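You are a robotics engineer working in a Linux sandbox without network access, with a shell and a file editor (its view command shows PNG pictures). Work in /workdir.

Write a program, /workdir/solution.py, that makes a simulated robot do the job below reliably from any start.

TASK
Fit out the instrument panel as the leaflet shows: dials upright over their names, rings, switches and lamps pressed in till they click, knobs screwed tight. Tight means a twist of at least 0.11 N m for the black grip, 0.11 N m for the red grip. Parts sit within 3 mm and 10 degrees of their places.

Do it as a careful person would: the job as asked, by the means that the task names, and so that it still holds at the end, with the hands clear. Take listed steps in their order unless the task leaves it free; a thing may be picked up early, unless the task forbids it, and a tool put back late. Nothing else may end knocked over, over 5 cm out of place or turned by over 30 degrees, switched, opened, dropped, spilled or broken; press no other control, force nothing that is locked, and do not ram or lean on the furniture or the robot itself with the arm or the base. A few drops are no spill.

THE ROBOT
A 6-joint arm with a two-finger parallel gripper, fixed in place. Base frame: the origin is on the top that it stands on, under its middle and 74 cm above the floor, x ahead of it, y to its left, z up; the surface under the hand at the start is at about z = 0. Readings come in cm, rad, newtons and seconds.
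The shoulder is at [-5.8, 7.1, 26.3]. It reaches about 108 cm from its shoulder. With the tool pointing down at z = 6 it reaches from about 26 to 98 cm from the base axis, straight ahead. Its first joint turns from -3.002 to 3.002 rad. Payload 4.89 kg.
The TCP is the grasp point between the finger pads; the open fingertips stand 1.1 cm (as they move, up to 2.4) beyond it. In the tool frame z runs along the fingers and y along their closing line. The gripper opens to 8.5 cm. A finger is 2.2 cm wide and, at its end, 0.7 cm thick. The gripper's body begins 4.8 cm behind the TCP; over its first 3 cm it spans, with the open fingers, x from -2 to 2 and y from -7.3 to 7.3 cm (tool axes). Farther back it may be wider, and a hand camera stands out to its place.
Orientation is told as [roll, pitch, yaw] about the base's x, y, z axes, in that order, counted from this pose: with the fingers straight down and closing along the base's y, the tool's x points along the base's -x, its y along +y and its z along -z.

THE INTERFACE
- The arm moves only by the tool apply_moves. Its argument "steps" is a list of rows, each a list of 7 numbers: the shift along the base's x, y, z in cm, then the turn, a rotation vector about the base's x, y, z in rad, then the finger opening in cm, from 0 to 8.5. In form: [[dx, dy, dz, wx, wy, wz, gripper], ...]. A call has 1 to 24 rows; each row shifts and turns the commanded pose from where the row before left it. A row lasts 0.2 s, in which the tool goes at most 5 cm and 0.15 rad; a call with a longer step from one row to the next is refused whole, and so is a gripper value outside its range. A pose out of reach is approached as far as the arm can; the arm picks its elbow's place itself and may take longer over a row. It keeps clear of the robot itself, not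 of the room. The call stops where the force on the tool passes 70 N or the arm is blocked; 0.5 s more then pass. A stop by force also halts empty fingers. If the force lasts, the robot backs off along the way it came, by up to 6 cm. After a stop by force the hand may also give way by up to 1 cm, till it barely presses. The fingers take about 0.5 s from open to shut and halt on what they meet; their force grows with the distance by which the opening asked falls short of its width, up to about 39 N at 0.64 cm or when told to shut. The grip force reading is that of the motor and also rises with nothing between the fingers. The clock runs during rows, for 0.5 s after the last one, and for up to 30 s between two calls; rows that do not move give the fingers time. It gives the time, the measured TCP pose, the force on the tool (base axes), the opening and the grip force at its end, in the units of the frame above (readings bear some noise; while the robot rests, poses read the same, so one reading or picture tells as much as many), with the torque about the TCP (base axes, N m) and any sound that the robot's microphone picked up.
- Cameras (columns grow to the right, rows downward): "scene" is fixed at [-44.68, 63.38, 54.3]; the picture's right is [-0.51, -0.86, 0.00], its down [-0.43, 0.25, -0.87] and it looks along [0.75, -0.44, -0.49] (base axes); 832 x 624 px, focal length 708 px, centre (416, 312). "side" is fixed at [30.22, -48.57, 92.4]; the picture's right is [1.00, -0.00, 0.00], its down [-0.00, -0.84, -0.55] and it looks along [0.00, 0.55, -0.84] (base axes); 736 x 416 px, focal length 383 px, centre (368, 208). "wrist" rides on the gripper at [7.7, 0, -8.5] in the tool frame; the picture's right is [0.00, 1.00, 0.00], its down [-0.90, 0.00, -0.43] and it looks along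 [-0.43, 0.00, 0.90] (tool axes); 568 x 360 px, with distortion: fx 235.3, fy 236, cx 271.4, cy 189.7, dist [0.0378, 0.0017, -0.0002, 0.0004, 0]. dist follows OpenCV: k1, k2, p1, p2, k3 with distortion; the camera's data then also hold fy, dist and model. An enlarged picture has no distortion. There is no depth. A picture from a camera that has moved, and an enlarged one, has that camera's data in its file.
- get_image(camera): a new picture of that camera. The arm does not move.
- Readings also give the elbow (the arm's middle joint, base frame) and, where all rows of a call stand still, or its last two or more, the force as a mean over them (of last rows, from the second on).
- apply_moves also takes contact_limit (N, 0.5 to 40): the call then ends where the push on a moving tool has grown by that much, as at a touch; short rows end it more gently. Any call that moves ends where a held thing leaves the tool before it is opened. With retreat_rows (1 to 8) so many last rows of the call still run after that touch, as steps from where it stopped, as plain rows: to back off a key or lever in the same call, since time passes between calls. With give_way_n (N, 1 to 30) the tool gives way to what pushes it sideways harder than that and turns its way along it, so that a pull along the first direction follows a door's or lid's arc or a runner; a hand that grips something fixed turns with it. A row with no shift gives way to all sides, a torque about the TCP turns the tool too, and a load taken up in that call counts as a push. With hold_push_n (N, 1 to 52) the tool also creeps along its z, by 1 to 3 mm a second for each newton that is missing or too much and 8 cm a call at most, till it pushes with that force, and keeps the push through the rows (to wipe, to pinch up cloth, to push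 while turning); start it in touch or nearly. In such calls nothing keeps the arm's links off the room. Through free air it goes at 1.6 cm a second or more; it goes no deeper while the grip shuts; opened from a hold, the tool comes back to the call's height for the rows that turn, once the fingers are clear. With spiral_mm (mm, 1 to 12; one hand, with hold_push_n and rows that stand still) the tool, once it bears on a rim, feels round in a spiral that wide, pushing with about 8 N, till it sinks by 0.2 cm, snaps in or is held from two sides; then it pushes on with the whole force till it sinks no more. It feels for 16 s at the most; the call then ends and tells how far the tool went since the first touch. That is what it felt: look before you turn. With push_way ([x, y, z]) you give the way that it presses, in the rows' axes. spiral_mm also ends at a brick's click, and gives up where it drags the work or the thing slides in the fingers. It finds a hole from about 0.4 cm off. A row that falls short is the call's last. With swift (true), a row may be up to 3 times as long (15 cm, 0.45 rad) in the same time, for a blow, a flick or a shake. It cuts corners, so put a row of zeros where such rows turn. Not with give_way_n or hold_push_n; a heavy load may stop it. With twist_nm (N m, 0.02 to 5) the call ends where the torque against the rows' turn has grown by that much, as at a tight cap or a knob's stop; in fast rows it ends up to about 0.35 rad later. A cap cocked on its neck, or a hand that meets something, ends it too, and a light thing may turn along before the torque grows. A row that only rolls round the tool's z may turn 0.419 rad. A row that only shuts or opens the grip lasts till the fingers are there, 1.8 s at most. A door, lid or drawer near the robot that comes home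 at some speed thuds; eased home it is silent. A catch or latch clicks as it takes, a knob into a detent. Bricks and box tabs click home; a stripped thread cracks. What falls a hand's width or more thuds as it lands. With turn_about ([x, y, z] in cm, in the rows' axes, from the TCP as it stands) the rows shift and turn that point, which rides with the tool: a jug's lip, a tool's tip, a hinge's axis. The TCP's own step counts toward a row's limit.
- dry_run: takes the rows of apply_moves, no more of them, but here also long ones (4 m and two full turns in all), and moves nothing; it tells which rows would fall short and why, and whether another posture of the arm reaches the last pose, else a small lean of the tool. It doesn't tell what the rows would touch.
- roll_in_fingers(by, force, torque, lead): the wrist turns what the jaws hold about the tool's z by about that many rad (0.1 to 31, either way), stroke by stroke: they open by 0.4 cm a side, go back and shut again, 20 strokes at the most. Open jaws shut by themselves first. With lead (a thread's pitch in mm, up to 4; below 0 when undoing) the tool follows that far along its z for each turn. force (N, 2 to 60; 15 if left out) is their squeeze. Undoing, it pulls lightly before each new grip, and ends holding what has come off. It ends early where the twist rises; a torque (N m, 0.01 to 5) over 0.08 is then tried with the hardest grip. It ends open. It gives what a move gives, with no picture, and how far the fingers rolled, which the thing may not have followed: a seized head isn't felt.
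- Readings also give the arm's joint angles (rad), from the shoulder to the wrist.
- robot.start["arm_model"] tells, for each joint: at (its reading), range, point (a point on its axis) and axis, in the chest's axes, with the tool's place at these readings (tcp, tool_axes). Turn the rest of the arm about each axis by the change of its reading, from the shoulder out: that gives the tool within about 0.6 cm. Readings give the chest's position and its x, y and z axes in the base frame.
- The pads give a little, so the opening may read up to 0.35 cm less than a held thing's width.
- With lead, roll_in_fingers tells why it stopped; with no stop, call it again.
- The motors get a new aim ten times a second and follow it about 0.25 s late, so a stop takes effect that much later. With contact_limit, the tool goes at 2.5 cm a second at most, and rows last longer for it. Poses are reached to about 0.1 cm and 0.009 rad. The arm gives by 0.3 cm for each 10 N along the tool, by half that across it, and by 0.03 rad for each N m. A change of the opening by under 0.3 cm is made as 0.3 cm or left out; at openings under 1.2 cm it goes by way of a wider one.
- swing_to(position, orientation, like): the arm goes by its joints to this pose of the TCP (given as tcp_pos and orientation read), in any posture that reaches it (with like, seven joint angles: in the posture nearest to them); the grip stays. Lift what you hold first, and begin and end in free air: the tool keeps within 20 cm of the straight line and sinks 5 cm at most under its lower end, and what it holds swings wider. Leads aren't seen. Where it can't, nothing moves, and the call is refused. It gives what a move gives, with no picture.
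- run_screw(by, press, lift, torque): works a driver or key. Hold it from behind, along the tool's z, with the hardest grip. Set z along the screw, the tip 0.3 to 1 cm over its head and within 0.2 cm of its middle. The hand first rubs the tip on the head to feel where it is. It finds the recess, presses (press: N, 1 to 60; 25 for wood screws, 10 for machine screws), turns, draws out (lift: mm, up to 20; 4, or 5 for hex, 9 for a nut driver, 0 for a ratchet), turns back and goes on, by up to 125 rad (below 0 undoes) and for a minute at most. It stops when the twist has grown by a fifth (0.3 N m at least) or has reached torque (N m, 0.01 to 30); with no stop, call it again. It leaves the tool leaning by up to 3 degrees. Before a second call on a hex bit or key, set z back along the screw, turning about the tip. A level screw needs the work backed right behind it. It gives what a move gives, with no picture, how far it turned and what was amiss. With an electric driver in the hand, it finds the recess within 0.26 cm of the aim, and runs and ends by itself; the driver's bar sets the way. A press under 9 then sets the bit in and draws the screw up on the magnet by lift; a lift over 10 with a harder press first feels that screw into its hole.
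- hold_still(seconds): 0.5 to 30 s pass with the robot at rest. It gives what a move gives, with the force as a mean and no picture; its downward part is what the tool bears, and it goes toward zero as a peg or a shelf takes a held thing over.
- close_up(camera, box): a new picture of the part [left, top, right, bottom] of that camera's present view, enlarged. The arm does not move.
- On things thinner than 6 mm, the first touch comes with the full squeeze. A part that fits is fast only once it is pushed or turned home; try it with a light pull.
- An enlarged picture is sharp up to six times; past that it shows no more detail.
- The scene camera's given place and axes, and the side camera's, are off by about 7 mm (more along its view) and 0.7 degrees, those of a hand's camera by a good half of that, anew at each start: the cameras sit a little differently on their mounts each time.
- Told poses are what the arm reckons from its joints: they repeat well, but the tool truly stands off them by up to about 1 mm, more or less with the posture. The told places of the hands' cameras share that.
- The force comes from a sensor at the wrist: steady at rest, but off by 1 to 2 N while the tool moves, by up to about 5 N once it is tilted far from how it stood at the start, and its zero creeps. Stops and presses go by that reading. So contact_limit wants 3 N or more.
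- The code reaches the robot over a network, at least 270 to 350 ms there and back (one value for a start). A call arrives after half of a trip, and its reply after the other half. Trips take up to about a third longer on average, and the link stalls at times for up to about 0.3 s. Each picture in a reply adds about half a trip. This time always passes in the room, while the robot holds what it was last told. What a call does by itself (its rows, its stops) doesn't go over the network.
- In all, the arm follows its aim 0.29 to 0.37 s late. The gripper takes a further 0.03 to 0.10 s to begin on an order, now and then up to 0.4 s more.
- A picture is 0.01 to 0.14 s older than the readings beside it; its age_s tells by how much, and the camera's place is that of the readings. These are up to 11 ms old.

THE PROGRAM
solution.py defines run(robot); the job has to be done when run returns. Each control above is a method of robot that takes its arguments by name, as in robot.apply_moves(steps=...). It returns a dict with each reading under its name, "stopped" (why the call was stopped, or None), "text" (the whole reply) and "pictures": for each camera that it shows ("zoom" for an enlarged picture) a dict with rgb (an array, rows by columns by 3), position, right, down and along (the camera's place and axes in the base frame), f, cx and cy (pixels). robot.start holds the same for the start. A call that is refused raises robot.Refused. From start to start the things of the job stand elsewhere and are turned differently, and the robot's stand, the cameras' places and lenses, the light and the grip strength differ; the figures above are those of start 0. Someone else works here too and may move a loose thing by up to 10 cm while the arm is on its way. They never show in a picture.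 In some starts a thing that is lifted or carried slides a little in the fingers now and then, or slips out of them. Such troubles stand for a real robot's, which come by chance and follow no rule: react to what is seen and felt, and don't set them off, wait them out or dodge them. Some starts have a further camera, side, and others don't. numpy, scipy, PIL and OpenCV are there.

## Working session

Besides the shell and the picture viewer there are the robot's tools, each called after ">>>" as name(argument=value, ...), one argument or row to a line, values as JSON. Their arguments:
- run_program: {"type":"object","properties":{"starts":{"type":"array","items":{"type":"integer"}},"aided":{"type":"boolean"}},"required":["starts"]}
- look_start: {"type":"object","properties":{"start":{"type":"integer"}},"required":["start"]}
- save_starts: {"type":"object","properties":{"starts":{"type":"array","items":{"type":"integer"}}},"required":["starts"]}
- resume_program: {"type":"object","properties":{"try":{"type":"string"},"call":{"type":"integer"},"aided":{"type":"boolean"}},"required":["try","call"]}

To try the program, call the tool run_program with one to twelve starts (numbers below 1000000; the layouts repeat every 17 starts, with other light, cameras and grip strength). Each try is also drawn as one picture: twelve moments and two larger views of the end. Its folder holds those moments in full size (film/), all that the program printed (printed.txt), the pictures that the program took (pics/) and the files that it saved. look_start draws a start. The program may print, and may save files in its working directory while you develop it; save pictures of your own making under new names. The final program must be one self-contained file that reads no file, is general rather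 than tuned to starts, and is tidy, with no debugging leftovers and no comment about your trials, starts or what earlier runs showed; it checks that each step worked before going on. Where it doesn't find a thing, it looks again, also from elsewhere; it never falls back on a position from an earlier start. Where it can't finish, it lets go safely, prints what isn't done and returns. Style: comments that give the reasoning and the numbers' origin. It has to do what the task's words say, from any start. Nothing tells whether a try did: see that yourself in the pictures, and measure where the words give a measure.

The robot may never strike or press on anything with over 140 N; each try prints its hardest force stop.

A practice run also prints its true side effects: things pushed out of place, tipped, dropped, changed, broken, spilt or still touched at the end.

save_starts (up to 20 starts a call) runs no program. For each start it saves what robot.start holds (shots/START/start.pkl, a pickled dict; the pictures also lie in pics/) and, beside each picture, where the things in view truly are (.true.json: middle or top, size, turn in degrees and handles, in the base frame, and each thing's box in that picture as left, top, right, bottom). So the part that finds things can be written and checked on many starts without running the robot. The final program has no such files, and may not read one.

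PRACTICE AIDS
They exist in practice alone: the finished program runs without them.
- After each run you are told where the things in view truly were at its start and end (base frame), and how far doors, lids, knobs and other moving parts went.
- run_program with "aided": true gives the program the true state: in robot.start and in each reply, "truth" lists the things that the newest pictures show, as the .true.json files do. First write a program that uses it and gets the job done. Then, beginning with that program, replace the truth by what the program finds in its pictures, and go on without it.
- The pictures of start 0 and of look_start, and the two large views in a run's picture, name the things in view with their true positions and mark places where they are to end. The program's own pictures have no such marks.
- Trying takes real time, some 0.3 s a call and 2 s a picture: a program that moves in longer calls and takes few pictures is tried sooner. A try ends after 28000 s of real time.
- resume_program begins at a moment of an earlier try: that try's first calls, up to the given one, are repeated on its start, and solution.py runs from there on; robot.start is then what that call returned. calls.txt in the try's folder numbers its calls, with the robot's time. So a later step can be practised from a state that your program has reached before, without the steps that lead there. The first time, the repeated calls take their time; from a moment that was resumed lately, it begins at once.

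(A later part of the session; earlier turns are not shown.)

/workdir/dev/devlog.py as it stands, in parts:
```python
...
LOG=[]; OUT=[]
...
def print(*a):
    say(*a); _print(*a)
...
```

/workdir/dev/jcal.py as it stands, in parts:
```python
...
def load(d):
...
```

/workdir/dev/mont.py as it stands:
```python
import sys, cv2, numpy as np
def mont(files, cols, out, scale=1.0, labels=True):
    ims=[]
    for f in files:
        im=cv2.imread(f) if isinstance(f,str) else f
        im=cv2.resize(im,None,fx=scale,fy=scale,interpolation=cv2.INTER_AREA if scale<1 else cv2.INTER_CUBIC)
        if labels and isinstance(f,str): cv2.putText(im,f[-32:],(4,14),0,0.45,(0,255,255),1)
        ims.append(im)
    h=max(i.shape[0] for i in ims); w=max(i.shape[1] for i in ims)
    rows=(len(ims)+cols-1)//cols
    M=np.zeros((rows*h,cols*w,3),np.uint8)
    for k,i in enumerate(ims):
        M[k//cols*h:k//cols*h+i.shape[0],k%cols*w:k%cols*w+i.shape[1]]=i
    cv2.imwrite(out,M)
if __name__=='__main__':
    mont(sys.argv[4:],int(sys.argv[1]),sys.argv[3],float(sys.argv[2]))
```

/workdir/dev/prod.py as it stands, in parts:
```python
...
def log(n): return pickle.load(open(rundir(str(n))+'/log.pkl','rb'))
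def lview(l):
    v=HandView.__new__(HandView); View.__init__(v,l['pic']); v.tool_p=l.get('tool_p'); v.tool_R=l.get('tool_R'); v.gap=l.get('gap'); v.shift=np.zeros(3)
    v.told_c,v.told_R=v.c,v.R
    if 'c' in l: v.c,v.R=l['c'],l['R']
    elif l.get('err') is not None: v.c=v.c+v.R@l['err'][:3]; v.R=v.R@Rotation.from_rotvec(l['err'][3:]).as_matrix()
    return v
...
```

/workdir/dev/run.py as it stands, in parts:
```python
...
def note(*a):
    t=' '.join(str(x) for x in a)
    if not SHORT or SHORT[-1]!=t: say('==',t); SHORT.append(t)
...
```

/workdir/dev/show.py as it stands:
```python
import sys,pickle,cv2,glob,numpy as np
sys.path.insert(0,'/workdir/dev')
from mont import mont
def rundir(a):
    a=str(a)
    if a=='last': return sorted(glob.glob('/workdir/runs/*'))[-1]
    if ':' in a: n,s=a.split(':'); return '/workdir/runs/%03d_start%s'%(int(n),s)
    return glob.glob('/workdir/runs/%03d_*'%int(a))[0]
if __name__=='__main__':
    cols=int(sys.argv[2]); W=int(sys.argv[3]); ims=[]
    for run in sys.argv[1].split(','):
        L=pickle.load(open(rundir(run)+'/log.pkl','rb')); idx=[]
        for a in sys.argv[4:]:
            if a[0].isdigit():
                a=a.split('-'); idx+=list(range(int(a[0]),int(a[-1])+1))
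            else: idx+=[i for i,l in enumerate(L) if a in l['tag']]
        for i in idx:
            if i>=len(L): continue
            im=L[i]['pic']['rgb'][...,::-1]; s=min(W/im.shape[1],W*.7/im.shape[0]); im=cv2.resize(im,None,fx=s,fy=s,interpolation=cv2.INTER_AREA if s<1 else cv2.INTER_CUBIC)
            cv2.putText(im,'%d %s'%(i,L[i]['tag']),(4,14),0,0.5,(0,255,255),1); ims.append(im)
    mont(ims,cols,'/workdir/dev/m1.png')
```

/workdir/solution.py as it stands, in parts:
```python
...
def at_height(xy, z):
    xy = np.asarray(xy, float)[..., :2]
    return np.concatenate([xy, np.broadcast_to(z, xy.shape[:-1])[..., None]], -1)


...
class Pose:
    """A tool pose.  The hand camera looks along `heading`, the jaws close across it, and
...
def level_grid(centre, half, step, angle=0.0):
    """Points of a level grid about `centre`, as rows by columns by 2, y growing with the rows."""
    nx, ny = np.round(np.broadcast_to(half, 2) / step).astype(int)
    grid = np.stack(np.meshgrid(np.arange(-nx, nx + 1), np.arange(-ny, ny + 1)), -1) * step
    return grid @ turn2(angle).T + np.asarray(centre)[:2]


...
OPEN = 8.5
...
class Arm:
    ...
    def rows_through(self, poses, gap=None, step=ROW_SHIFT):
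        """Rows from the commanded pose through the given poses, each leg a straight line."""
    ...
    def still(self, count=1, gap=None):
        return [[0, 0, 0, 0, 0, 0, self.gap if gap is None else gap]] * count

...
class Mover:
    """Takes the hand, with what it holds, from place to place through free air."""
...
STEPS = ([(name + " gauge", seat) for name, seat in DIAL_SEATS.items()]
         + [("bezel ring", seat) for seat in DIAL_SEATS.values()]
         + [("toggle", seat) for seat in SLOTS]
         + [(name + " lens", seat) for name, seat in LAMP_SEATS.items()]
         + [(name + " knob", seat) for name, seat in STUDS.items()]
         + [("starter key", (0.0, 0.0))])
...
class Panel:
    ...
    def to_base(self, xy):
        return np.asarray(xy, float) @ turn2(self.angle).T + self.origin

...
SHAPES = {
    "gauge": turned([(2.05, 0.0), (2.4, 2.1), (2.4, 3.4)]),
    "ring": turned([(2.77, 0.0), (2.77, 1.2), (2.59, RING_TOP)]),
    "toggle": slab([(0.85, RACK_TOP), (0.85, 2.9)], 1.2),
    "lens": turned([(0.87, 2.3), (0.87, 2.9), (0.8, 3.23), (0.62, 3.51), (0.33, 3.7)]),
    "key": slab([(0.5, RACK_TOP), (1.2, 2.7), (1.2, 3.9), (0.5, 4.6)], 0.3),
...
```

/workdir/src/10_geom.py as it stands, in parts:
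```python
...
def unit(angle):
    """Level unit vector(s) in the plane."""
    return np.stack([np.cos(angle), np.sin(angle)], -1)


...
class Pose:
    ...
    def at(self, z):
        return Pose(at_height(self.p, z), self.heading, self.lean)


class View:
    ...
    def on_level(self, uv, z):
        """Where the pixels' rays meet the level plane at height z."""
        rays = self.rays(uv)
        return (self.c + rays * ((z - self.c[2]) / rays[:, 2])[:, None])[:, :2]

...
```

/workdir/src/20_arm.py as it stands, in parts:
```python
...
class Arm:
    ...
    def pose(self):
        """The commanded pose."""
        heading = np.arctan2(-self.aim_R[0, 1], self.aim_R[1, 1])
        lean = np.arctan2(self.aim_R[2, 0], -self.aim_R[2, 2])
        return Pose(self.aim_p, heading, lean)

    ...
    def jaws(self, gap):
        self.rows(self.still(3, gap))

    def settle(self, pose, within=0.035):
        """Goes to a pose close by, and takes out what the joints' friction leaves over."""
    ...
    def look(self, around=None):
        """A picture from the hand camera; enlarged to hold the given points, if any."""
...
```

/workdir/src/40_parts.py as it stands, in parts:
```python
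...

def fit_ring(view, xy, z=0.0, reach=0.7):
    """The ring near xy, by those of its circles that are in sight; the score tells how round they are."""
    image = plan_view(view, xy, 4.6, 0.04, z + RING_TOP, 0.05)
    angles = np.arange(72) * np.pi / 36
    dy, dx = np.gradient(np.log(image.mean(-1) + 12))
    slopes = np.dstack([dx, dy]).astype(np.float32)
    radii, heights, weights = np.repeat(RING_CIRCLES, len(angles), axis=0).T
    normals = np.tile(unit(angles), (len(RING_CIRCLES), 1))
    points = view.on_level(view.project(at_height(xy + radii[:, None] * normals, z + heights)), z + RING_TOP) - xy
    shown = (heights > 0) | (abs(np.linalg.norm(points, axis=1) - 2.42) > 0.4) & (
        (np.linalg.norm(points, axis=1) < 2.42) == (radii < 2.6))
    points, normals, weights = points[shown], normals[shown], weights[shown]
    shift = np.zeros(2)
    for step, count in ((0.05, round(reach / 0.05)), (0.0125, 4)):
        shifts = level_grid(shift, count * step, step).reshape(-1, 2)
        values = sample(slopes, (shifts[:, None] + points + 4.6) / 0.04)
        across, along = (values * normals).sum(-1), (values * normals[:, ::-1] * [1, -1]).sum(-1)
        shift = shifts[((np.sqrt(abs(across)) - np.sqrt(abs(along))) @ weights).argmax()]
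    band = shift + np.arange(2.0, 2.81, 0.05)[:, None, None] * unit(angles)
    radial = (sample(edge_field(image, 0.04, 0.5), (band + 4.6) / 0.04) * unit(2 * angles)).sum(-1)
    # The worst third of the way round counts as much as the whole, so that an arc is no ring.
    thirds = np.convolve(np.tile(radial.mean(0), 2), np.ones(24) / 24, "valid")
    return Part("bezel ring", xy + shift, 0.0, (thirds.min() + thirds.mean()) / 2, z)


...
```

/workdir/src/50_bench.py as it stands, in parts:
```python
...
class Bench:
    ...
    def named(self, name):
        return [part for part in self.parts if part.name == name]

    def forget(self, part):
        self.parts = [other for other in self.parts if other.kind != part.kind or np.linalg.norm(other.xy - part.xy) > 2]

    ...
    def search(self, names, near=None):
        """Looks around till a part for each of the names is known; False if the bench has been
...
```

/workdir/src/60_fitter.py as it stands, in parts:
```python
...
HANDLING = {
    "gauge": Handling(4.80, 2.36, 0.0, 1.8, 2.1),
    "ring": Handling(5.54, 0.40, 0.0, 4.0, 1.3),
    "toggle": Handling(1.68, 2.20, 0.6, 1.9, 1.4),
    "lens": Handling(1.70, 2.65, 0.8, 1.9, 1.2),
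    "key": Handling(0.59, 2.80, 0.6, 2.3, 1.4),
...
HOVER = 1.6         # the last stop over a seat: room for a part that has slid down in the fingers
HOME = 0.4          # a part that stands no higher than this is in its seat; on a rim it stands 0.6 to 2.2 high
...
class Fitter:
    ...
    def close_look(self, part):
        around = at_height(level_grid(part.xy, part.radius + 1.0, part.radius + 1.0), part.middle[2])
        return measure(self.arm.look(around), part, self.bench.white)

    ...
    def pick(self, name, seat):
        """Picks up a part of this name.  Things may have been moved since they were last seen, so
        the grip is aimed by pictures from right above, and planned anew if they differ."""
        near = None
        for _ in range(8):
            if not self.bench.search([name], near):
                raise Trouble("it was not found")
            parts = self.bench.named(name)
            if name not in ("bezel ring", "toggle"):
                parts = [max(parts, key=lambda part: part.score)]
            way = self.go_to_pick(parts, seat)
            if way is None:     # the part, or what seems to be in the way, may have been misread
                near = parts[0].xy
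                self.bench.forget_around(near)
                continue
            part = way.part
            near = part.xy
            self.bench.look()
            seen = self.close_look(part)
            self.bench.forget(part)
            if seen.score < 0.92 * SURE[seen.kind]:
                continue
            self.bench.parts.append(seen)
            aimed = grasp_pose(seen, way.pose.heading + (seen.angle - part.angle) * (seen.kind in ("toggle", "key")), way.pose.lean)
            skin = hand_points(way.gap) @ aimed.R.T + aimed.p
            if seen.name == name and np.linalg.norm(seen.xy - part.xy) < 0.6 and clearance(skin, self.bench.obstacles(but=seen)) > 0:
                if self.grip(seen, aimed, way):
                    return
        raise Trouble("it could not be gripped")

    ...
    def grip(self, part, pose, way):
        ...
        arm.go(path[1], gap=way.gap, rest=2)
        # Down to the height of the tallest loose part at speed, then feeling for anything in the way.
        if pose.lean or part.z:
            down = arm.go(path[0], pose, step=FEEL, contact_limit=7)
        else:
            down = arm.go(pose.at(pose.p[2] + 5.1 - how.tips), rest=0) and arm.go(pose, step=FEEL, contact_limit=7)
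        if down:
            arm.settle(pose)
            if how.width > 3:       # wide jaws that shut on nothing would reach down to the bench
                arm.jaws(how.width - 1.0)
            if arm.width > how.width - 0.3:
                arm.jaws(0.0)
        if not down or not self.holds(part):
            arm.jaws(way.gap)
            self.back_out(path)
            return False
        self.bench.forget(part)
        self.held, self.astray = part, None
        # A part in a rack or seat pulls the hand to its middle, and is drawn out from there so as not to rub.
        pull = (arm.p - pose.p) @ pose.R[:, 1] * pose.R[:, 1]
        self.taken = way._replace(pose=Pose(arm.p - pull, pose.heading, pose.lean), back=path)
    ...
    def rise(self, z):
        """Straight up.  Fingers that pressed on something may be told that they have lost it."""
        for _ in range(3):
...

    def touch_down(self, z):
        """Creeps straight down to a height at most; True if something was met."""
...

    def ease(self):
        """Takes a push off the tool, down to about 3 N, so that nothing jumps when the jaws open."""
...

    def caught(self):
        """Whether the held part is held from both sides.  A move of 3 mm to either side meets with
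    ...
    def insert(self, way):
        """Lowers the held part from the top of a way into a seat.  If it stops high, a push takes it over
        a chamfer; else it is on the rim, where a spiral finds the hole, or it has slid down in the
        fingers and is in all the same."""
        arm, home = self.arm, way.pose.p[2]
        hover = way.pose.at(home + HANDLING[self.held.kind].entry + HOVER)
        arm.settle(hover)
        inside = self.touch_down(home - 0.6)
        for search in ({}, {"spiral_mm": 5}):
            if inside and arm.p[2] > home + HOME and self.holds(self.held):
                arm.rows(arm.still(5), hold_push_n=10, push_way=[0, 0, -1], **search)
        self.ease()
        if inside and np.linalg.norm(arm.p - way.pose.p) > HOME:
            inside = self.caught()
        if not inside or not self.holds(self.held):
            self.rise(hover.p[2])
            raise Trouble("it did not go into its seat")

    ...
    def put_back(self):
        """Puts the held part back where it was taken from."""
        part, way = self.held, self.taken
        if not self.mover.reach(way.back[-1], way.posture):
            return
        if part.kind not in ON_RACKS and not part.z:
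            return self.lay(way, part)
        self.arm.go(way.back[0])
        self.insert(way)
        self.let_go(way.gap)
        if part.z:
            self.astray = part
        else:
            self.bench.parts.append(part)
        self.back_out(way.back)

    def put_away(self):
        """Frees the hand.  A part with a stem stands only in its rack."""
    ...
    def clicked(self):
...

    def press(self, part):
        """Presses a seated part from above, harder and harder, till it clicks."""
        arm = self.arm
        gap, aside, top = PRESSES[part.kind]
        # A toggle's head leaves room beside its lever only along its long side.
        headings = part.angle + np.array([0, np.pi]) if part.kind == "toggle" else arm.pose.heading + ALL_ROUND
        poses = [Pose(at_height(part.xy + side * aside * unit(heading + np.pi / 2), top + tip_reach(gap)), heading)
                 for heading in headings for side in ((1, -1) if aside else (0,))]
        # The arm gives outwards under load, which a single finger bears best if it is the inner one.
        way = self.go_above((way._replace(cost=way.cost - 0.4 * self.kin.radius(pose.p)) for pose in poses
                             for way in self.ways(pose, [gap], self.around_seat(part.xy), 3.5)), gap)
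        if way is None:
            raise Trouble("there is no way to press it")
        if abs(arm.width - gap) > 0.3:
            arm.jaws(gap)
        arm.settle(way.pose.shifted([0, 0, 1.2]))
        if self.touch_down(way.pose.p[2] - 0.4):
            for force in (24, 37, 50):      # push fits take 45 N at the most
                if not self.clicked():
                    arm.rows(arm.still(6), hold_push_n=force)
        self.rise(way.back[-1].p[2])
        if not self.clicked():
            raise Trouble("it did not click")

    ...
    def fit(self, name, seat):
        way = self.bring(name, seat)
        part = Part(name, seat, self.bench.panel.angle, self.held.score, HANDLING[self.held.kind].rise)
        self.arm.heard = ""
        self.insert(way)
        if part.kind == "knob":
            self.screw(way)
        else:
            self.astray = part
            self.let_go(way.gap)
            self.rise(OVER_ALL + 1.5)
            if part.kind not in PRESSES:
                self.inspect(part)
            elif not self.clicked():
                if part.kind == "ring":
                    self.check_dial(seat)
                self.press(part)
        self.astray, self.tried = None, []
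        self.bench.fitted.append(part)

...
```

```bash
cd /workdir/dev; ls; cat > ringreach.py <<'E'
from prod import *
import os
cases=[]
for d in sorted(glob.glob('/workdir/runs/03[0-2]_*'))+sorted(glob.glob('/workdir/runs/02[6-9]_*')):
    if not os.path.exists(d+'/log.pkl'): continue
    L=pickle.load(open(d+'/log.pkl','rb'))
    for i,l in enumerate(L):
        if l['tag']!='close_look' or not l.get('truth'): continue
        v=lview(l); mid=v.on_level(v.size[None]/2,1.4)[0]
        for t in l['truth']:
            if 'ring' in t['name'] and t['centre'][2]<1.2 and np.linalg.norm(np.array(t['centre'][:2])-mid)<1.5:
                cases.append((os.path.basename(d),i,l,np.array(t['centre'][:2])))
pickle.dump(cases,open('ringcases.pkl','wb'))
print(len(cases))
E
python3 ringreach.py; python3 - <<'E'
import pickle
c=pickle.load(open('/workdir/dev/ringcases.pkl','rb'))
print(c[0][2]['truth'][:3])
E
```

```text
base.py
cal1.pkl
devlog.py
exp1.py
exp10.py
exp11.py
exp2.py
exp3.py
exp4.py
exp5.py
exp6.py
exp7.py
exp8.py
exp9.py
fake.py
held.py
jcal.py
jcal2.py
k22.py
kin.py
lay.py
lens.py
m1.png
m2.png
m3.png
mont.py
odd.sh
post.py
prod.py
pt.py
ringdata.py
ringdial.py
ringdial2.py
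run.py
show.py
slides.py
stress.py
summ.py
t1.py
t10.py
t11.py
t12.py
t13.py
t14.py
t15.py
t16.py
t17.py
t18.py
t19.py
t2.py
t20.py
t21.py
t22.py
t3.py
t4.py
t5.py
t6.py
t7.py
t8.py
t9.py
vis.py
162
[{'name': 'fuel gauge', 'centre': [21.2, 26.4, 3.5], 'size': [4.8, 4.8, 3.4], 'yaw': -45.0, 'tilt': 0, 'foot_top_z': [1.8, 5.2]}, {'name': 'speed gauge', 'centre': [29.5, 26.4, 3.5], 'size': [4.8, 4.8, 3.4], 'yaw': -45.0, 'tilt': 0, 'foot_top_z': [1.8, 5.2]}, {'name': 'horizon gauge', 'centre': [35.9, 21.8, 3.5], 'size': [4.8, 4.8, 3.4], 'yaw': -45.0, 'tilt': 0, 'foot_top_z': [1.8, 5.2]}]
```

```bash
cd /workdir/dev; cat > ringreach2.py <<'E'
from prod import *
cases=pickle.load(open('ringcases.pkl','rb'))
rng=np.random.default_rng(0)
import time
for reach in (0.7,1.2):
    errs=[];t=time.time()
    for name,i,l,tr in cases:
        v=lview(l)
        g=tr+rng.uniform(0,1.0)*unit(rng.uniform(0,7))
        p=fit_ring(v,g,0,reach)
        errs.append((np.linalg.norm(p.xy-tr),p.score,np.linalg.norm(g-tr),name,i))
    e=np.array([x[0] for x in errs]); print(reach,np.percentile(e,[50,90,99]).round(2),(e>0.25).sum(),(time.time()-t)/len(cases))
    print([(round(x[0],2),round(x[1],2),round(x[2],2),x[3],x[4]) for x in errs if x[0]>0.25][:10])
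E
python3 ringreach2.py
```

```text
0.7 [0.08 0.31 0.55] 21 0.037329138061146676
[(np.float64(0.56), 0.37, np.float64(0.86), '030_start5019', 31), (np.float64(0.55), 0.37, np.float64(1.0), '030_start5020', 39), (np.float64(0.5), 0.4, np.float64(0.79), '030_start5023', 31), (np.float64(0.28), 0.38, np.float64(0.88), '030_start5023', 34), (np.float64(0.5), 0.36, np.float64(0.95), '030_start5026', 46), (np.float64(0.33), 0.43, np.float64(0.98), '030_start5028', 36), (np.float64(0.34), 0.4, np.float64(0.93), '030_start5028', 149), (np.float64(0.32), 0.39, np.float64(0.89), '030_start5028', 172), (np.float64(0.26), 0.43, np.float64(0.12), '030_start5028', 174), (np.float64(0.32), 0.45, np.float64(0.78), '031_start5028', 28)]
1.2 [0.08 0.2  0.33] 7 0.07440342726530852
[(np.float64(0.33), 0.43, np.float64(0.63), '030_start5028', 36), (np.float64(0.33), 0.4, np.float64(0.7), '030_start5028', 149), (np.float64(0.3), 0.39, np.float64(0.71), '030_start5028', 172), (np.float64(0.28), 0.42, np.float64(0.68), '030_start5028', 174), (np.float64(0.3), 0.46, np.float64(0.62), '031_start5028', 28), (np.float64(0.28), 0.42, np.float64(0.34), '031_start5028', 31), (np.float64(0.34), 0.44, np.float64(0.57), '031_start5028', 44)]
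```

```bash
cd /workdir; cat dev/slides.py | head -40; grep -h "held thing left" -B1 runs/*/trace.txt | grep "^#" | awk '{print $2,$3}' | sort | uniq -c | sort -rn | head; for d in runs/0[12][0-9]_start* runs/03*_start*; do [ -f $d/short.txt ] && awk -v d=$d '/^[a-z]/{step=$1" "$2" "$NF} /^  in /{if($2>0.35)print d" ["step"]"$0}' $d/short.txt; done | cut -c1-120 | head -60
```

```text
# slides of held parts by the truth: consecutive pictures with a part in the jaws
from prod import *
import os
for d in sorted(glob.glob('/workdir/runs/%03d_*'%int(sys.argv[1]))):
    L=pickle.load(open(d+'/log.pkl','rb')); prev=None; out=[]
    for i,l in enumerate(L):
        if not l.get('truth') or 'gap' not in l: continue
        t=min(l['truth'],key=lambda t:np.linalg.norm(np.array(t['centre'])-l['tool_p']))
        v=np.array(t['centre'])-l['tool_p']; R=l['tool_R']; h=np.arctan2(-R[0,1],R[1,1])
        k=t['name'].split()[-1]; k='knob' if k=='grip' else k
        if np.linalg.norm(v)<4.5 and abs(l['gap']-HANDLING[k].width)<.3:
            cur=(t['name'],np.r_[turn2(-h)@v[:2],v[2]],np.radians(t['yaw'])-h,t.get('tilt'),i)
            if prev and prev[0]==cur[0] and prev[4]==i-1:
                dd=cur[1]-prev[1]; da=np.degrees(wrap(cur[2]-prev[2]))
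                if abs(dd).max()>.2 or abs(da)>2.5 or cur[3]>2: out.append('%d %s %s turn %.0f tilt %s'%(i,cur[0],dd.round(2),da,cur[3]))
            prev=cur
    print(os.path.basename(d),out)
    228 apply g/rise
     34 apply rise/press
      1 apply g/press
      1 apply g/grip
      1 apply g/follow
      1 apply g/back_out
runs/013_start13 [fuel gauge 1]  in hand fuel gauge score 0.90 0.92 at grip [-0.06  0.  ] slid [0.09 0.02] turn -0.4
runs/013_start13 [speed gauge 1]  in hand speed gauge score 0.86 0.87 at grip [-0.09  0.01] slid [0.09 0.03] turn 0.5
runs/013_start13 [horizon gauge 1]  in hand horizon gauge score 0.95 0.94 at grip [-0.04 -0.01] slid [0.04 0.02] turn 0.
runs/013_start13 [altitude gauge 1]  in hand altitude gauge score 0.68 0.74 at grip [-0.05  0.02] slid [0.04 0.03] turn 
runs/013_start13 [engine gauge 1]  in hand engine gauge score 0.89 0.93 at grip [0.05 0.05] slid [ 0.05 -0.04] turn -0.2
runs/013_start13 [bezel ring -1]  in hand bezel ring score 0.47 0.47 at grip [0.03 0.02] slid [0.   0.04] turn -180.0
runs/013_start13 [bezel ring -1]  in hand bezel ring score 0.49 0.43 at grip [0.03 0.01] slid [ 0.   -0.05] turn -90.0
runs/013_start13 [bezel ring -1]  in hand bezel ring score 0.43 0.45 at grip [-0.04  0.05] slid [0.04 0.02] turn -120.0
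runs/013_start13 [bezel ring -1]  in hand bezel ring score 0.44 0.42 at grip [0.02 0.05] slid [ 0.06 -0.02] turn -30.0
runs/013_start14 [fuel gauge 1]  in hand fuel gauge score 0.82 0.88 at grip [0.05 0.04] slid [-0.09 -0.04] turn 1.1
runs/013_start14 [speed gauge 1]  in hand speed gauge score 0.91 0.91 at grip [0.02 0.11] slid [-0.03 -0.06] turn -0.1
runs/013_start14 [horizon gauge 1]  in hand horizon gauge score 0.95 0.98 at grip [-0.04  0.03] slid [0.09 0.02] turn -0
runs/013_start14 [altitude gauge 1]  in hand altitude gauge score 0.61 0.84 at grip [-0.06  0.08] slid [ 0.06 -0.02] tur
runs/013_start14 [engine gauge 1]  in hand engine gauge score 0.90 0.97 at grip [-0.04  0.02] slid [0.04 0.06] turn 0.2
runs/013_start14 [bezel ring 1]  in hand bezel ring score 0.42 0.39 at grip [0.03 0.07] slid [ 0.1  -0.03] turn -15.0
runs/013_start14 [bezel ring 1]  in hand bezel ring score 0.39 0.46 at grip [-0.01  0.04] slid [ 0.07 -0.04] turn -165.0
runs/013_start14 [bezel ring 1]  in hand bezel ring score 0.37 0.46 at grip [0.07 0.08] slid [ 0.03 -0.05] turn -135.0
runs/013_start14 [bezel ring -1]  in hand bezel ring score 0.30 0.49 at grip [-0.05  0.03] slid [-0.04  0.03] turn -60.0
runs/013_start14 [bezel ring -1]  in hand bezel ring score 0.32 0.37 at grip [0.23 0.07] slid [-0.02  0.03] turn 0.0
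runs/013_start14 [toggle 559.3 -1]  in hand toggle score 0.75 0.52 at grip [-0.01  0.04] slid [ 0.82 -0.27] turn -16.0
runs/013_start14 [toggle 608.5 1]  in hand toggle score 0.76 0.65 at grip [0.01 0.06] slid [0.   0.02] turn 0.6
runs/013_start14 [toggle 641.3 1]  in hand toggle score 0.75 0.66 at grip [0.03 0.08] slid [-0.04 -0.02] turn 0.0
runs/013_start14 [red lens 1]  in hand red lens score 0.73 0.74 at grip [0.02 0.07] slid [0.02 0.01] turn 0.0
runs/013_start14 [green lens 1]  in hand green lens score 0.63 0.67 at grip [0.04 0.06] slid [0.09 0.01] turn 0.0
runs/013_start14 [black knob 1]  in hand black knob score 0.74 0.87 at grip [0.02 0.08] slid [-0.02 -0.01] turn 0.0
runs/013_start14 [red knob 1]  in hand red knob score 0.76 0.79 at grip [-0.06  0.06] slid [ 0.02 -0.01] turn -0.0
runs/013_start14 [starter key 1]  in hand starter key score 0.00 0.00 at grip [0.43 0.04] slid [-0.41  0.02] turn 1.1
runs/013_start8 [fuel gauge 1]  in hand fuel gauge score 0.78 0.91 at grip [ 0.09 -0.04] slid [ 0. -0.] turn 0.7
runs/014_start1004 [fuel gauge 1]  in hand score 0.91 0.85 at grip [-0.03 -0.05] slid [-0.05  0.  ] turn 0.2
runs/014_start1004 [speed gauge 1]  in hand score 0.78 0.87 at grip [-0.03 -0.11] slid [0.03 0.1 ] turn -0.2
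runs/014_start1004 [horizon gauge -1]  in hand score 0.94 0.96 at grip [-0.05 -0.08] slid [0.04 0.1 ] turn 0.5
runs/014_start1004 [altitude gauge -1]  in hand score 0.65 0.73 at grip [ 0.02 -0.08] slid [-0. -0.] turn -0.4
runs/014_start1004 [engine gauge -1]  in hand score 0.86 0.96 at grip [-0.05 -0.07] slid [-0.02 -0.06] turn -0.4
runs/014_start1004 [bezel ring -1]  in hand score 0.44 0.46 at grip [ 0.06 -0.07] slid [0.04 0.06] turn -90.0
runs/014_start1004 [bezel ring -1]  in hand score 0.43 0.38 at grip [-0.03 -0.06] slid [-0.04 -0.01] turn -30.0
runs/014_start1004 [bezel ring -1]  in hand score 0.40 0.42 at grip [ 0.01 -0.04] slid [0.   0.02] turn -45.0
runs/014_start1004 [bezel ring -1]  in hand score 0.52 0.38 at grip [-0.06 -0.02] slid [-0.02 -0.01] turn -105.0
runs/014_start1004 [bezel ring -1]  in hand score 0.33 0.40 at grip [ 0.29 -0.04] slid [ 0.04 -0.05] turn 0.0
runs/014_start1004 [toggle 515.0 -1]  in hand score 0.50 0.61 at grip [ 0.02 -0.15] slid [ 0.06 -0.06] turn -3.4
runs/014_start1004 [toggle 553.4 -1]  in hand score 0.56 0.59 at grip [ 0.02 -0.17] slid [0.04 0.12] turn 2.9
runs/014_start1006 [fuel gauge 1]  in hand score 0.94 0.77 at grip [ 0.02 -0.04] slid [-0.5 -0.1] turn -3.3
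runs/014_start1009 [fuel gauge 1]  in hand score 0.86 0.96 at grip [ 0.02 -0.01] slid [0.1  0.02] turn -0.5
runs/014_start1009 [speed gauge 1]  in hand score 0.82 0.44 at grip [-0.01  0.02] slid [0.06 0.09] turn 0.3
runs/014_start1009 [horizon gauge -1]  in hand score 0.79 0.84 at grip [-0.2   0.03] slid [-0.05  0.05] turn -0.5
runs/014_start1009 [altitude gauge -1]  in hand score 0.64 0.84 at grip [-0.09  0.02] slid [ 0.1 -0. ] turn -1.6
runs/014_start1009 [engine gauge -1]  in hand score 0.83 0.95 at grip [-0.06  0.02] slid [0.04 0.02] turn -0.4
runs/014_start1009 [bezel ring -1]  in hand score 0.45 0.40 at grip [-0.02  0.04] slid [0.04 0.07] turn -135.0
runs/014_start1009 [bezel ring -1]  in hand score 0.32 0.43 at grip [ 0.01 -0.01] slid [0.02 0.05] turn -150.0
runs/014_start1009 [bezel ring -1]  in hand score 0.35 0.41 at grip [ 0.04 -0.01] slid [0.01 0.07] turn -45.0
runs/014_start1009 [bezel ring -1]  in hand score 0.41 0.33 at grip [-0.    0.06] slid [-0.02 -0.02] turn -120.0
runs/014_start1009 [bezel ring 1]  in hand score 0.51 0.49 at grip [-0.42  0.  ] slid [0.06 0.04] turn -30.0
runs/014_start1009 [toggle 577.5 1]  in hand score 0.58 0.66 at grip [0.   0.05] slid [0.08 0.02] turn 0.0
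runs/014_start1009 [toggle 629.6 -1]  in hand score 0.49 0.64 at grip [-0.06 -0.11] slid [0.   0.16] turn 5.2
runs/014_start1009 [toggle 671.8 -1]  in hand score 0.48 0.37 at grip [-0.02 -0.12] slid [-0.09  0.72] turn 6.9
runs/014_start1009 [red lens -1]  in hand score 0.70 0.76 at grip [-0.01  0.04] slid [ 0.04 -0.05] turn 0.0
runs/014_start1009 [green lens -1]  in hand score 0.77 0.74 at grip [0.04 0.  ] slid [-0.07  0.01] turn 0.0
runs/014_start1009 [black knob -1]  in hand score 0.80 0.83 at grip [-0.11  0.03] slid [0.01 0.02] turn 0.0
runs/014_start1009 [red knob -1]  in hand score 0.72 0.82 at grip [0.05 0.04] slid [-0.06  0.02] turn 0.0
runs/014_start1009 [starter key -1]  in hand score 0.00 0.00 at grip [-0.04  0.08] slid [ 0.12 -0.  ] turn 0.6
runs/014_start1011 [fuel gauge 1]  in hand score 0.73 0.89 at grip [0.11 0.02] slid [0. 0.] turn 0.4
```

```bash
cd /workdir; ls runs | awk -F_ '{print $1}' | uniq -c | tr '\n' ';'; echo; grep -n "held thing left" -B7 runs/032_start6009/trace.txt | grep -v "press\|rise" | cut -c1-200 | head -24; grep -n "grip/" runs/032_start6009/trace.txt | sed -n 1,8p | cut -c1-200;  grep -n "jaws" runs/032_start6009/trace.txt | sed -n 1,8p | cut -c1-200
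```

```text
      1 002;      1 003;      1 004;      1 005;      1 006;      1 007;      1 008;      1 009;      1 010;      3 011;      5 012;      3 013;      8 014;      1 015;      1 016;     12 017;      3 018;     12 019;      1 020;      1 021;      1 022;      1 023;      1 024;      1 025;      1 026;      1 027;      1 028;      1 029;     12 030;      6 031;     10 032;
237-#236 apply g/settle t 437.4 p [21.17, 26.45, 8.97] o [-0.007, 0.002, 2.355] F [-0.2, 1.4, 0.3] T [-0.2, -0.04, 0.01] gap 4.2 0.0 
238-#237 apply g/settle t 438.8 p [21.27, 26.39, 8.95] o [-0.007, 0.002, 2.355] F [0.2, 1.3, 0.3] T [-0.19, 0.01, 0.01] gap 4.2 0.0 
239-#238 apply g/touch_down t 442.1 p [21.28, 26.44, 7.94] o [-0.005, 0.002, 2.355] F [0.0, 0.7, 0.6] T [-0.11, -0.01, 0.01] gap 4.2 0.3 {'contact_limit': 5}
240-    >> stopped in row 12: the force on the tool changed by as much as was asked
242-    >> heard: snap
244:    >> stopped in row 2: the held thing left the tool; the commanded pose is now the measured one
--
256-#251 apply g/settle t 465.7 p [54.58, -10.15, 2.23] o [0.0, -0.002, 0.264] F [0.2, 0.5, -0.2] T [-0.07, 0.01, 0.0] gap 6.84 0.0 
257-#252 apply g/jaws t 468.0 p [54.58, -10.15, 2.24] o [0.002, -0.002, 0.264] F [0.18, 0.74, 0.04] T [-0.13, 0.0, 0.0] gap 5.48 40.9 
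258-#253 apply g/jaws t 469.6 p [54.58, -10.15, 2.24] o [0.002, -0.002, 0.264] F [0.19, 0.75, 0.07] T [-0.12, -0.01, 0.0] gap 5.48 41.6 
259-#254 apply g/grip t 471.6 p [54.65, -10.2, 4.19] o [0.002, -0.002, 0.264] F [0.5, 1.1, -0.4] T [-0.16, 0.05, 0.01] gap 5.48 40.5 
260-#255 apply g/back_out t 473.5 p [54.62, -10.17, 11.52] o [0.0, -0.002, 0.264] F [-0.36, 0.9, 0.44] T [-0.08, -0.03, 0.0] gap 5.48 41.6 
261-==   grip True lean 0.0 posture -1 gap 5.48
262-#258 apply g/follow t 478.5 p [29.54, 26.27, 8.95] o [-0.002, -0.002, 2.098] F [0.4, 0.4, -0.1] T [-0.08, 0.04, -0.01] gap 0.0 37.1 
263:    >> stopped in row 16: the held thing left the tool; the commanded pose is now the measured one
--
298-#290 apply g/settle t 533.2 p [29.5, 26.34, 8.97] o [0.003, 0.0, 2.092] F [-0.1, 0.3, 0.5] T [-0.06, -0.04, 0.01] gap 4.2 0.1 
299-#291 apply g/settle t 534.6 p [29.5, 26.34, 8.97] o [0.003, 0.0, 2.092] F [-0.1, 0.2, 0.3] T [-0.04, -0.04, 0.01] gap 4.2 0.0 
300-#292 apply g/touch_down t 537.8 p [29.54, 26.36, 7.94] o [0.002, 0.0, 2.092] F [0.0, 0.9, 1.0] T [-0.14, -0.04, 0.02] gap 4.24 0.1 {'contact_limit': 5}
301-    >> stopped in row 12: the force on the tool changed by as much as was asked
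303-    >> heard: snap
305:    >> stopped in row 2: the held thing left the tool; the commanded pose is now the measured one
56:#68 apply g/jaws t 131.9 p [14.43, 34.46, 4.36] o [0.0, -0.002, 1.574] F [-0.06, 0.74, 0.81] T [-0.12, 0.01, 0.02] gap 4.8 40.6 
57:#69 apply g/jaws t 133.6 p [14.44, 34.46, 4.36] o [-0.002, -0.002, 1.574] F [0.05, 0.93, 0.4] T [-0.14, 0.0, 0.02] gap 4.8 40.3 
68:#80 apply g/jaws t 155.2 p [21.25, 26.39, 6.19] o [0.002, -0.002, 0.756] F [-0.14, 0.68, 0.18] T [-0.1, 0.0, 0.02] gap 5.72 0.1 
81:#92 apply g/jaws t 177.9 p [4.45, 18.93, 4.65] o [-0.002, 0.503, 0.78] F [-0.27, -0.29, -0.79] T [0.01, 0.03, -0.01] gap 3.84 0.0 
82:#93 apply g/jaws t 179.8 p [4.45, 18.93, 4.64] o [-0.002, 0.503, 0.78] F [-0.31, -0.31, -0.77] T [0.02, 0.0, 0.0] gap 6.12 0.1 
104:#116 apply g/jaws t 222.2 p [10.93, 14.7, 4.65] o [-0.002, 0.351, 1.569] F [0.51, 0.64, -0.21] T [-0.11, 0.09, -0.03] gap 4.72 48.6 
105:#117 apply g/jaws t 223.9 p [10.93, 14.7, 4.65] o [-0.002, 0.351, 1.569] F [0.44, 0.64, -0.29] T [-0.12, 0.08, -0.02] gap 4.72 48.1 
115:#126 apply g/jaws t 242.6 p [29.24, 26.53, 6.46] o [0.0, 0.353, 2.517] F [1.27, 0.85, 0.21] T [-0.1, 0.25, -0.08] gap 5.72 0.0 
```

```bash
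cd /workdir; cp -r src bak/src_032; python3 - <<'E'
import re
def sub(f,a,b):
    s=open(f).read(); assert s.count(a)==1,(f,a,s.count(a)); open(f,'w').write(s.replace(a,b))
F='src/60_fitter.py'
sub(F,'''            if how.width > 3:       # wide jaws that shut on nothing would reach down to the bench
                arm.jaws(how.width - 1.0)
            if arm.width > how.width - 0.3:
                arm.jaws(0.0)
''','''            arm.jaws(max(how.width - 1.0, 0.0))     # the full force; shut any further, empty fingers would reach lower
''')
sub(F,'''            part = way.part
            near = part.xy
            self.bench.look()
            seen = self.close_look(part)
            self.bench.forget(part)
''','''            part = way.part
            near = part.xy
            self.bench.look()
            seen = self.close_look(next((new for new in self.bench.named(name) if np.linalg.norm(new.xy - near) < 2), part))
            self.bench.forget(part)
''')
sub(F,'''        self.ease()
        if inside and np.linalg.norm(arm.p - way.pose.p) > HOME:
''','''        self.ease()
        if self.clicked():      # a part that snaps home may leave the fingers with that
            return
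        if inside and np.linalg.norm(arm.p - way.pose.p) > HOME:
''')
sub(F,'''        hover = way.pose.at(home + HANDLING[self.held.kind].entry + HOVER)
        arm.settle(hover)
''','''        hover = way.pose.at(home + HANDLING[self.held.kind].entry + HOVER)
        arm.heard = ""
        arm.settle(hover)
''')
sub(F,'''        self.arm.heard = ""
        self.insert(way)
        if part.kind == "knob":''','''        self.insert(way)
        if part.kind == "knob":''')
sub(F,'''        if self.touch_down(way.pose.p[2] - 0.4):
            for force''','''        if self.touch_down(way.pose.p[2] - 0.4) and arm.p[2] < way.pose.p[2] + 0.8:
            for force''')
P='src/40_parts.py'
sub(P,'def fit_ring(view, xy, z=0.0, reach=0.7):','def fit_ring(view, xy, z=0.0, reach=1.2):')
E
grep -h "touch_down/press\|g/touch_down" runs/032_start600[1-4]/trace.txt | head -0; python3 - <<'E'
# heights at which presses first touch, against the expected top
import glob,re,numpy as np,collections
R=collections.defaultdict(list)
for f in glob.glob('/workdir/runs/03[0-2]_*/trace.txt'):
    L=open(f).read().split('\n'); step=None; prev=None
    for l in L:
        m=re.match(r'== ([a-z ]+) [\d.]+ -?1 #',l)
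        if m: step=m.group(1).split()[-1]
        if l.startswith('#'):
            if 'hold_push_n\': 24' in l and prev: R[step].append(float(re.search(r'p \[[^,]+,[^,]+, ([\d.]+)\]',prev).group(1)))
            prev=l
for k,v in R.items(): print(k,len(v),np.percentile(v,[0,5,50,95,100]))
E
```

```text
ring 140 [7.73   7.8295 7.89   7.9405 7.95  ]
toggle 68 [7.48   7.5135 7.555  7.6    7.61  ]
lens 47 [8.25  8.263 8.3   8.337 8.35 ]
gauge 3 [7.77  7.779 7.86  7.878 7.88 ]
```

```bash
cd /workdir; diff -r bak/src_032 src; python3 -c "
import numpy as np
tr=lambda g: float(np.interp(g, [0, 1.8, 3.0, 5.0, 6.5, 8.5], [2.35, 2.35, 2.28, 2.0, 1.7, 1.08]))
print(5.62+tr(4.2),5.05+tr(1.25),5.75+tr(1.3))"
```

```text
diff -r bak/src_032/40_parts.py src/40_parts.py
162c162
< def fit_ring(view, xy, z=0.0, reach=0.7):
---
> def fit_ring(view, xy, z=0.0, reach=1.2):
diff -r bak/src_032/60_fitter.py src/60_fitter.py
188c188
<             seen = self.close_look(part)
---
>             seen = self.close_look(next((new for new in self.bench.named(name) if np.linalg.norm(new.xy - near) < 2), part))
217,220c217
<             if how.width > 3:       # wide jaws that shut on nothing would reach down to the bench
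<                 arm.jaws(how.width - 1.0)
<             if arm.width > how.width - 0.3:
<                 arm.jaws(0.0)
---
>             arm.jaws(max(how.width - 1.0, 0.0))     # the full force; shut any further, empty fingers would reach lower
276a274
>         arm.heard = ""
282a281,282
>         if self.clicked():      # a part that snaps home may leave the fingers with that
>             return
364c364
<         if self.touch_down(way.pose.p[2] - 0.4):
---
>         if self.touch_down(way.pose.p[2] - 0.4) and arm.p[2] < way.pose.p[2] + 0.8:
456d455
<         self.arm.heard = ""
7.732 7.4 8.1
```

```bash
cd /workdir; python3 - <<'E'
def sub(f,a,b):
    s=open(f).read(); assert s.count(a)==1,(f,a,s.count(a)); open(f,'w').write(s.replace(a,b))
F='src/60_fitter.py'
sub(F,'''        arm, home = self.arm, way.pose.p[2]
        hover = way.pose.at(home + HANDLING[self.held.kind].entry + HOVER)
''','''        arm, how, home = self.arm, HANDLING[self.held.kind], way.pose.p[2]
        hover = way.pose.at(home + how.entry + HOVER)
''')
sub(F,'''            inside = self.caught()
''','''            overlap = SHAPES[self.held.kind][:, 2].max() - how.tips     # it cannot have slid further than this
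            inside = arm.p[2] - home < overlap + 0.25 and self.caught()
''')
sub(F,'''        if self.touch_down(way.pose.p[2] - 0.4) and arm.p[2] < way.pose.p[2] + 0.8:
''','''        # Unclicked, a part stands up to 0.25 cm high; whatever is met much sooner is not to be forced.
        if self.touch_down(way.pose.p[2] - 0.4) and arm.p[2] < way.pose.p[2] + 0.8:
''')
E
cat > dev/exp12.py <<'E'

# drop experiment
class Dropped(Exception): pass
DROP=[None]; RNG=np.random.default_rng(0)
_follow=Mover.follow
def follow(self,route,gap=None):
    if DROP[0] is not None and len(self.load) and route is not None and sys._getframe(1).f_code.co_name=='reach':
        arm=self.arm; rows=arm.rows_through(route); k=int(np.clip(DROP[0]*len(rows),0,len(rows)-1)); w=arm.width+0.9
        rows=[list(r) for r in rows[:k+3]]+arm.still(3)
        for r in rows[k:]: r[6]=w
        arm.rows(rows); DROP[0]=None
        raise Dropped
    return _follow(self,route,gap)
Mover.follow=follow
def views_round(s,xy,name,known):
    arm=s.arm; start=arm.pose.heading; n=0; ids=[]
    for turn in (0,2.1,-2.1,1.05,-1.05,3.14):
        h=start+turn
        if n<3 and any(s.mover.reach(Pose(at_height(xy+out*unit(h),z),h),gap=OPEN) for out,z in ((4,15),(7,19),(0,19),(11,23))):
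            n+=1
            arm.look(tag='wide'); ids.append(len(LOG)-1)
            arm.look(at_height(level_grid(xy,9.0,9.0),3.0),tag='mid')
    return ids
def work(s):
    global RNG
    seed=int(abs(s.bench.panel.origin[0]*1000)); RNG=np.random.default_rng(seed)
    plan=[i for i in range(18) if i in PLAN(seed)]
    EXTRA['drops']=[]
    for i,(name,seat) in enumerate(STEPS):
        if i in SKIP(seed): s.bench.left.pop(0); continue
        DROP[0]=RNG.uniform(0.25,1.0) if i in plan else None
        try: s.fit(name,s.bench.panel.to_base(seat))
        except Dropped:
            s.held,s.mover.load=None,np.zeros((0,3)); at=s.arm.p.copy()
            s.rise(max(s.arm.p[2],13.0))
            ids=views_round(s,at[:2],name,None)
            EXTRA['drops'].append(dict(name=name,at=at,ids=ids,fitted=[(p.name,p.xy,p.angle,p.z) for p in s.bench.fitted],parts=[(p.name,p.xy,p.angle) for p in s.bench.parts],seat=s.bench.panel.to_base(seat)))
            note('  dropped',name,at.round(1),ids)
        except Trouble as e:
            note('  skipped',e)
            if s.held is not None: s.put_away()
            s.astray=None
        s.bench.left.pop(0)
Fitter.work=work
PLAN=lambda seed: [8,9,10,11,12,13,14,15,16,17] if seed%2 else [2,3,4,5,6,15,16]
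SKIP=lambda seed: [] if seed%2 else [7,8,9,10,11,12,13,14,17]
E
cat src/*.py dev/devlog.py dev/run.py dev/exp12.py > solution.py; python3 -c "import solution"
```

```text
(no output)
```

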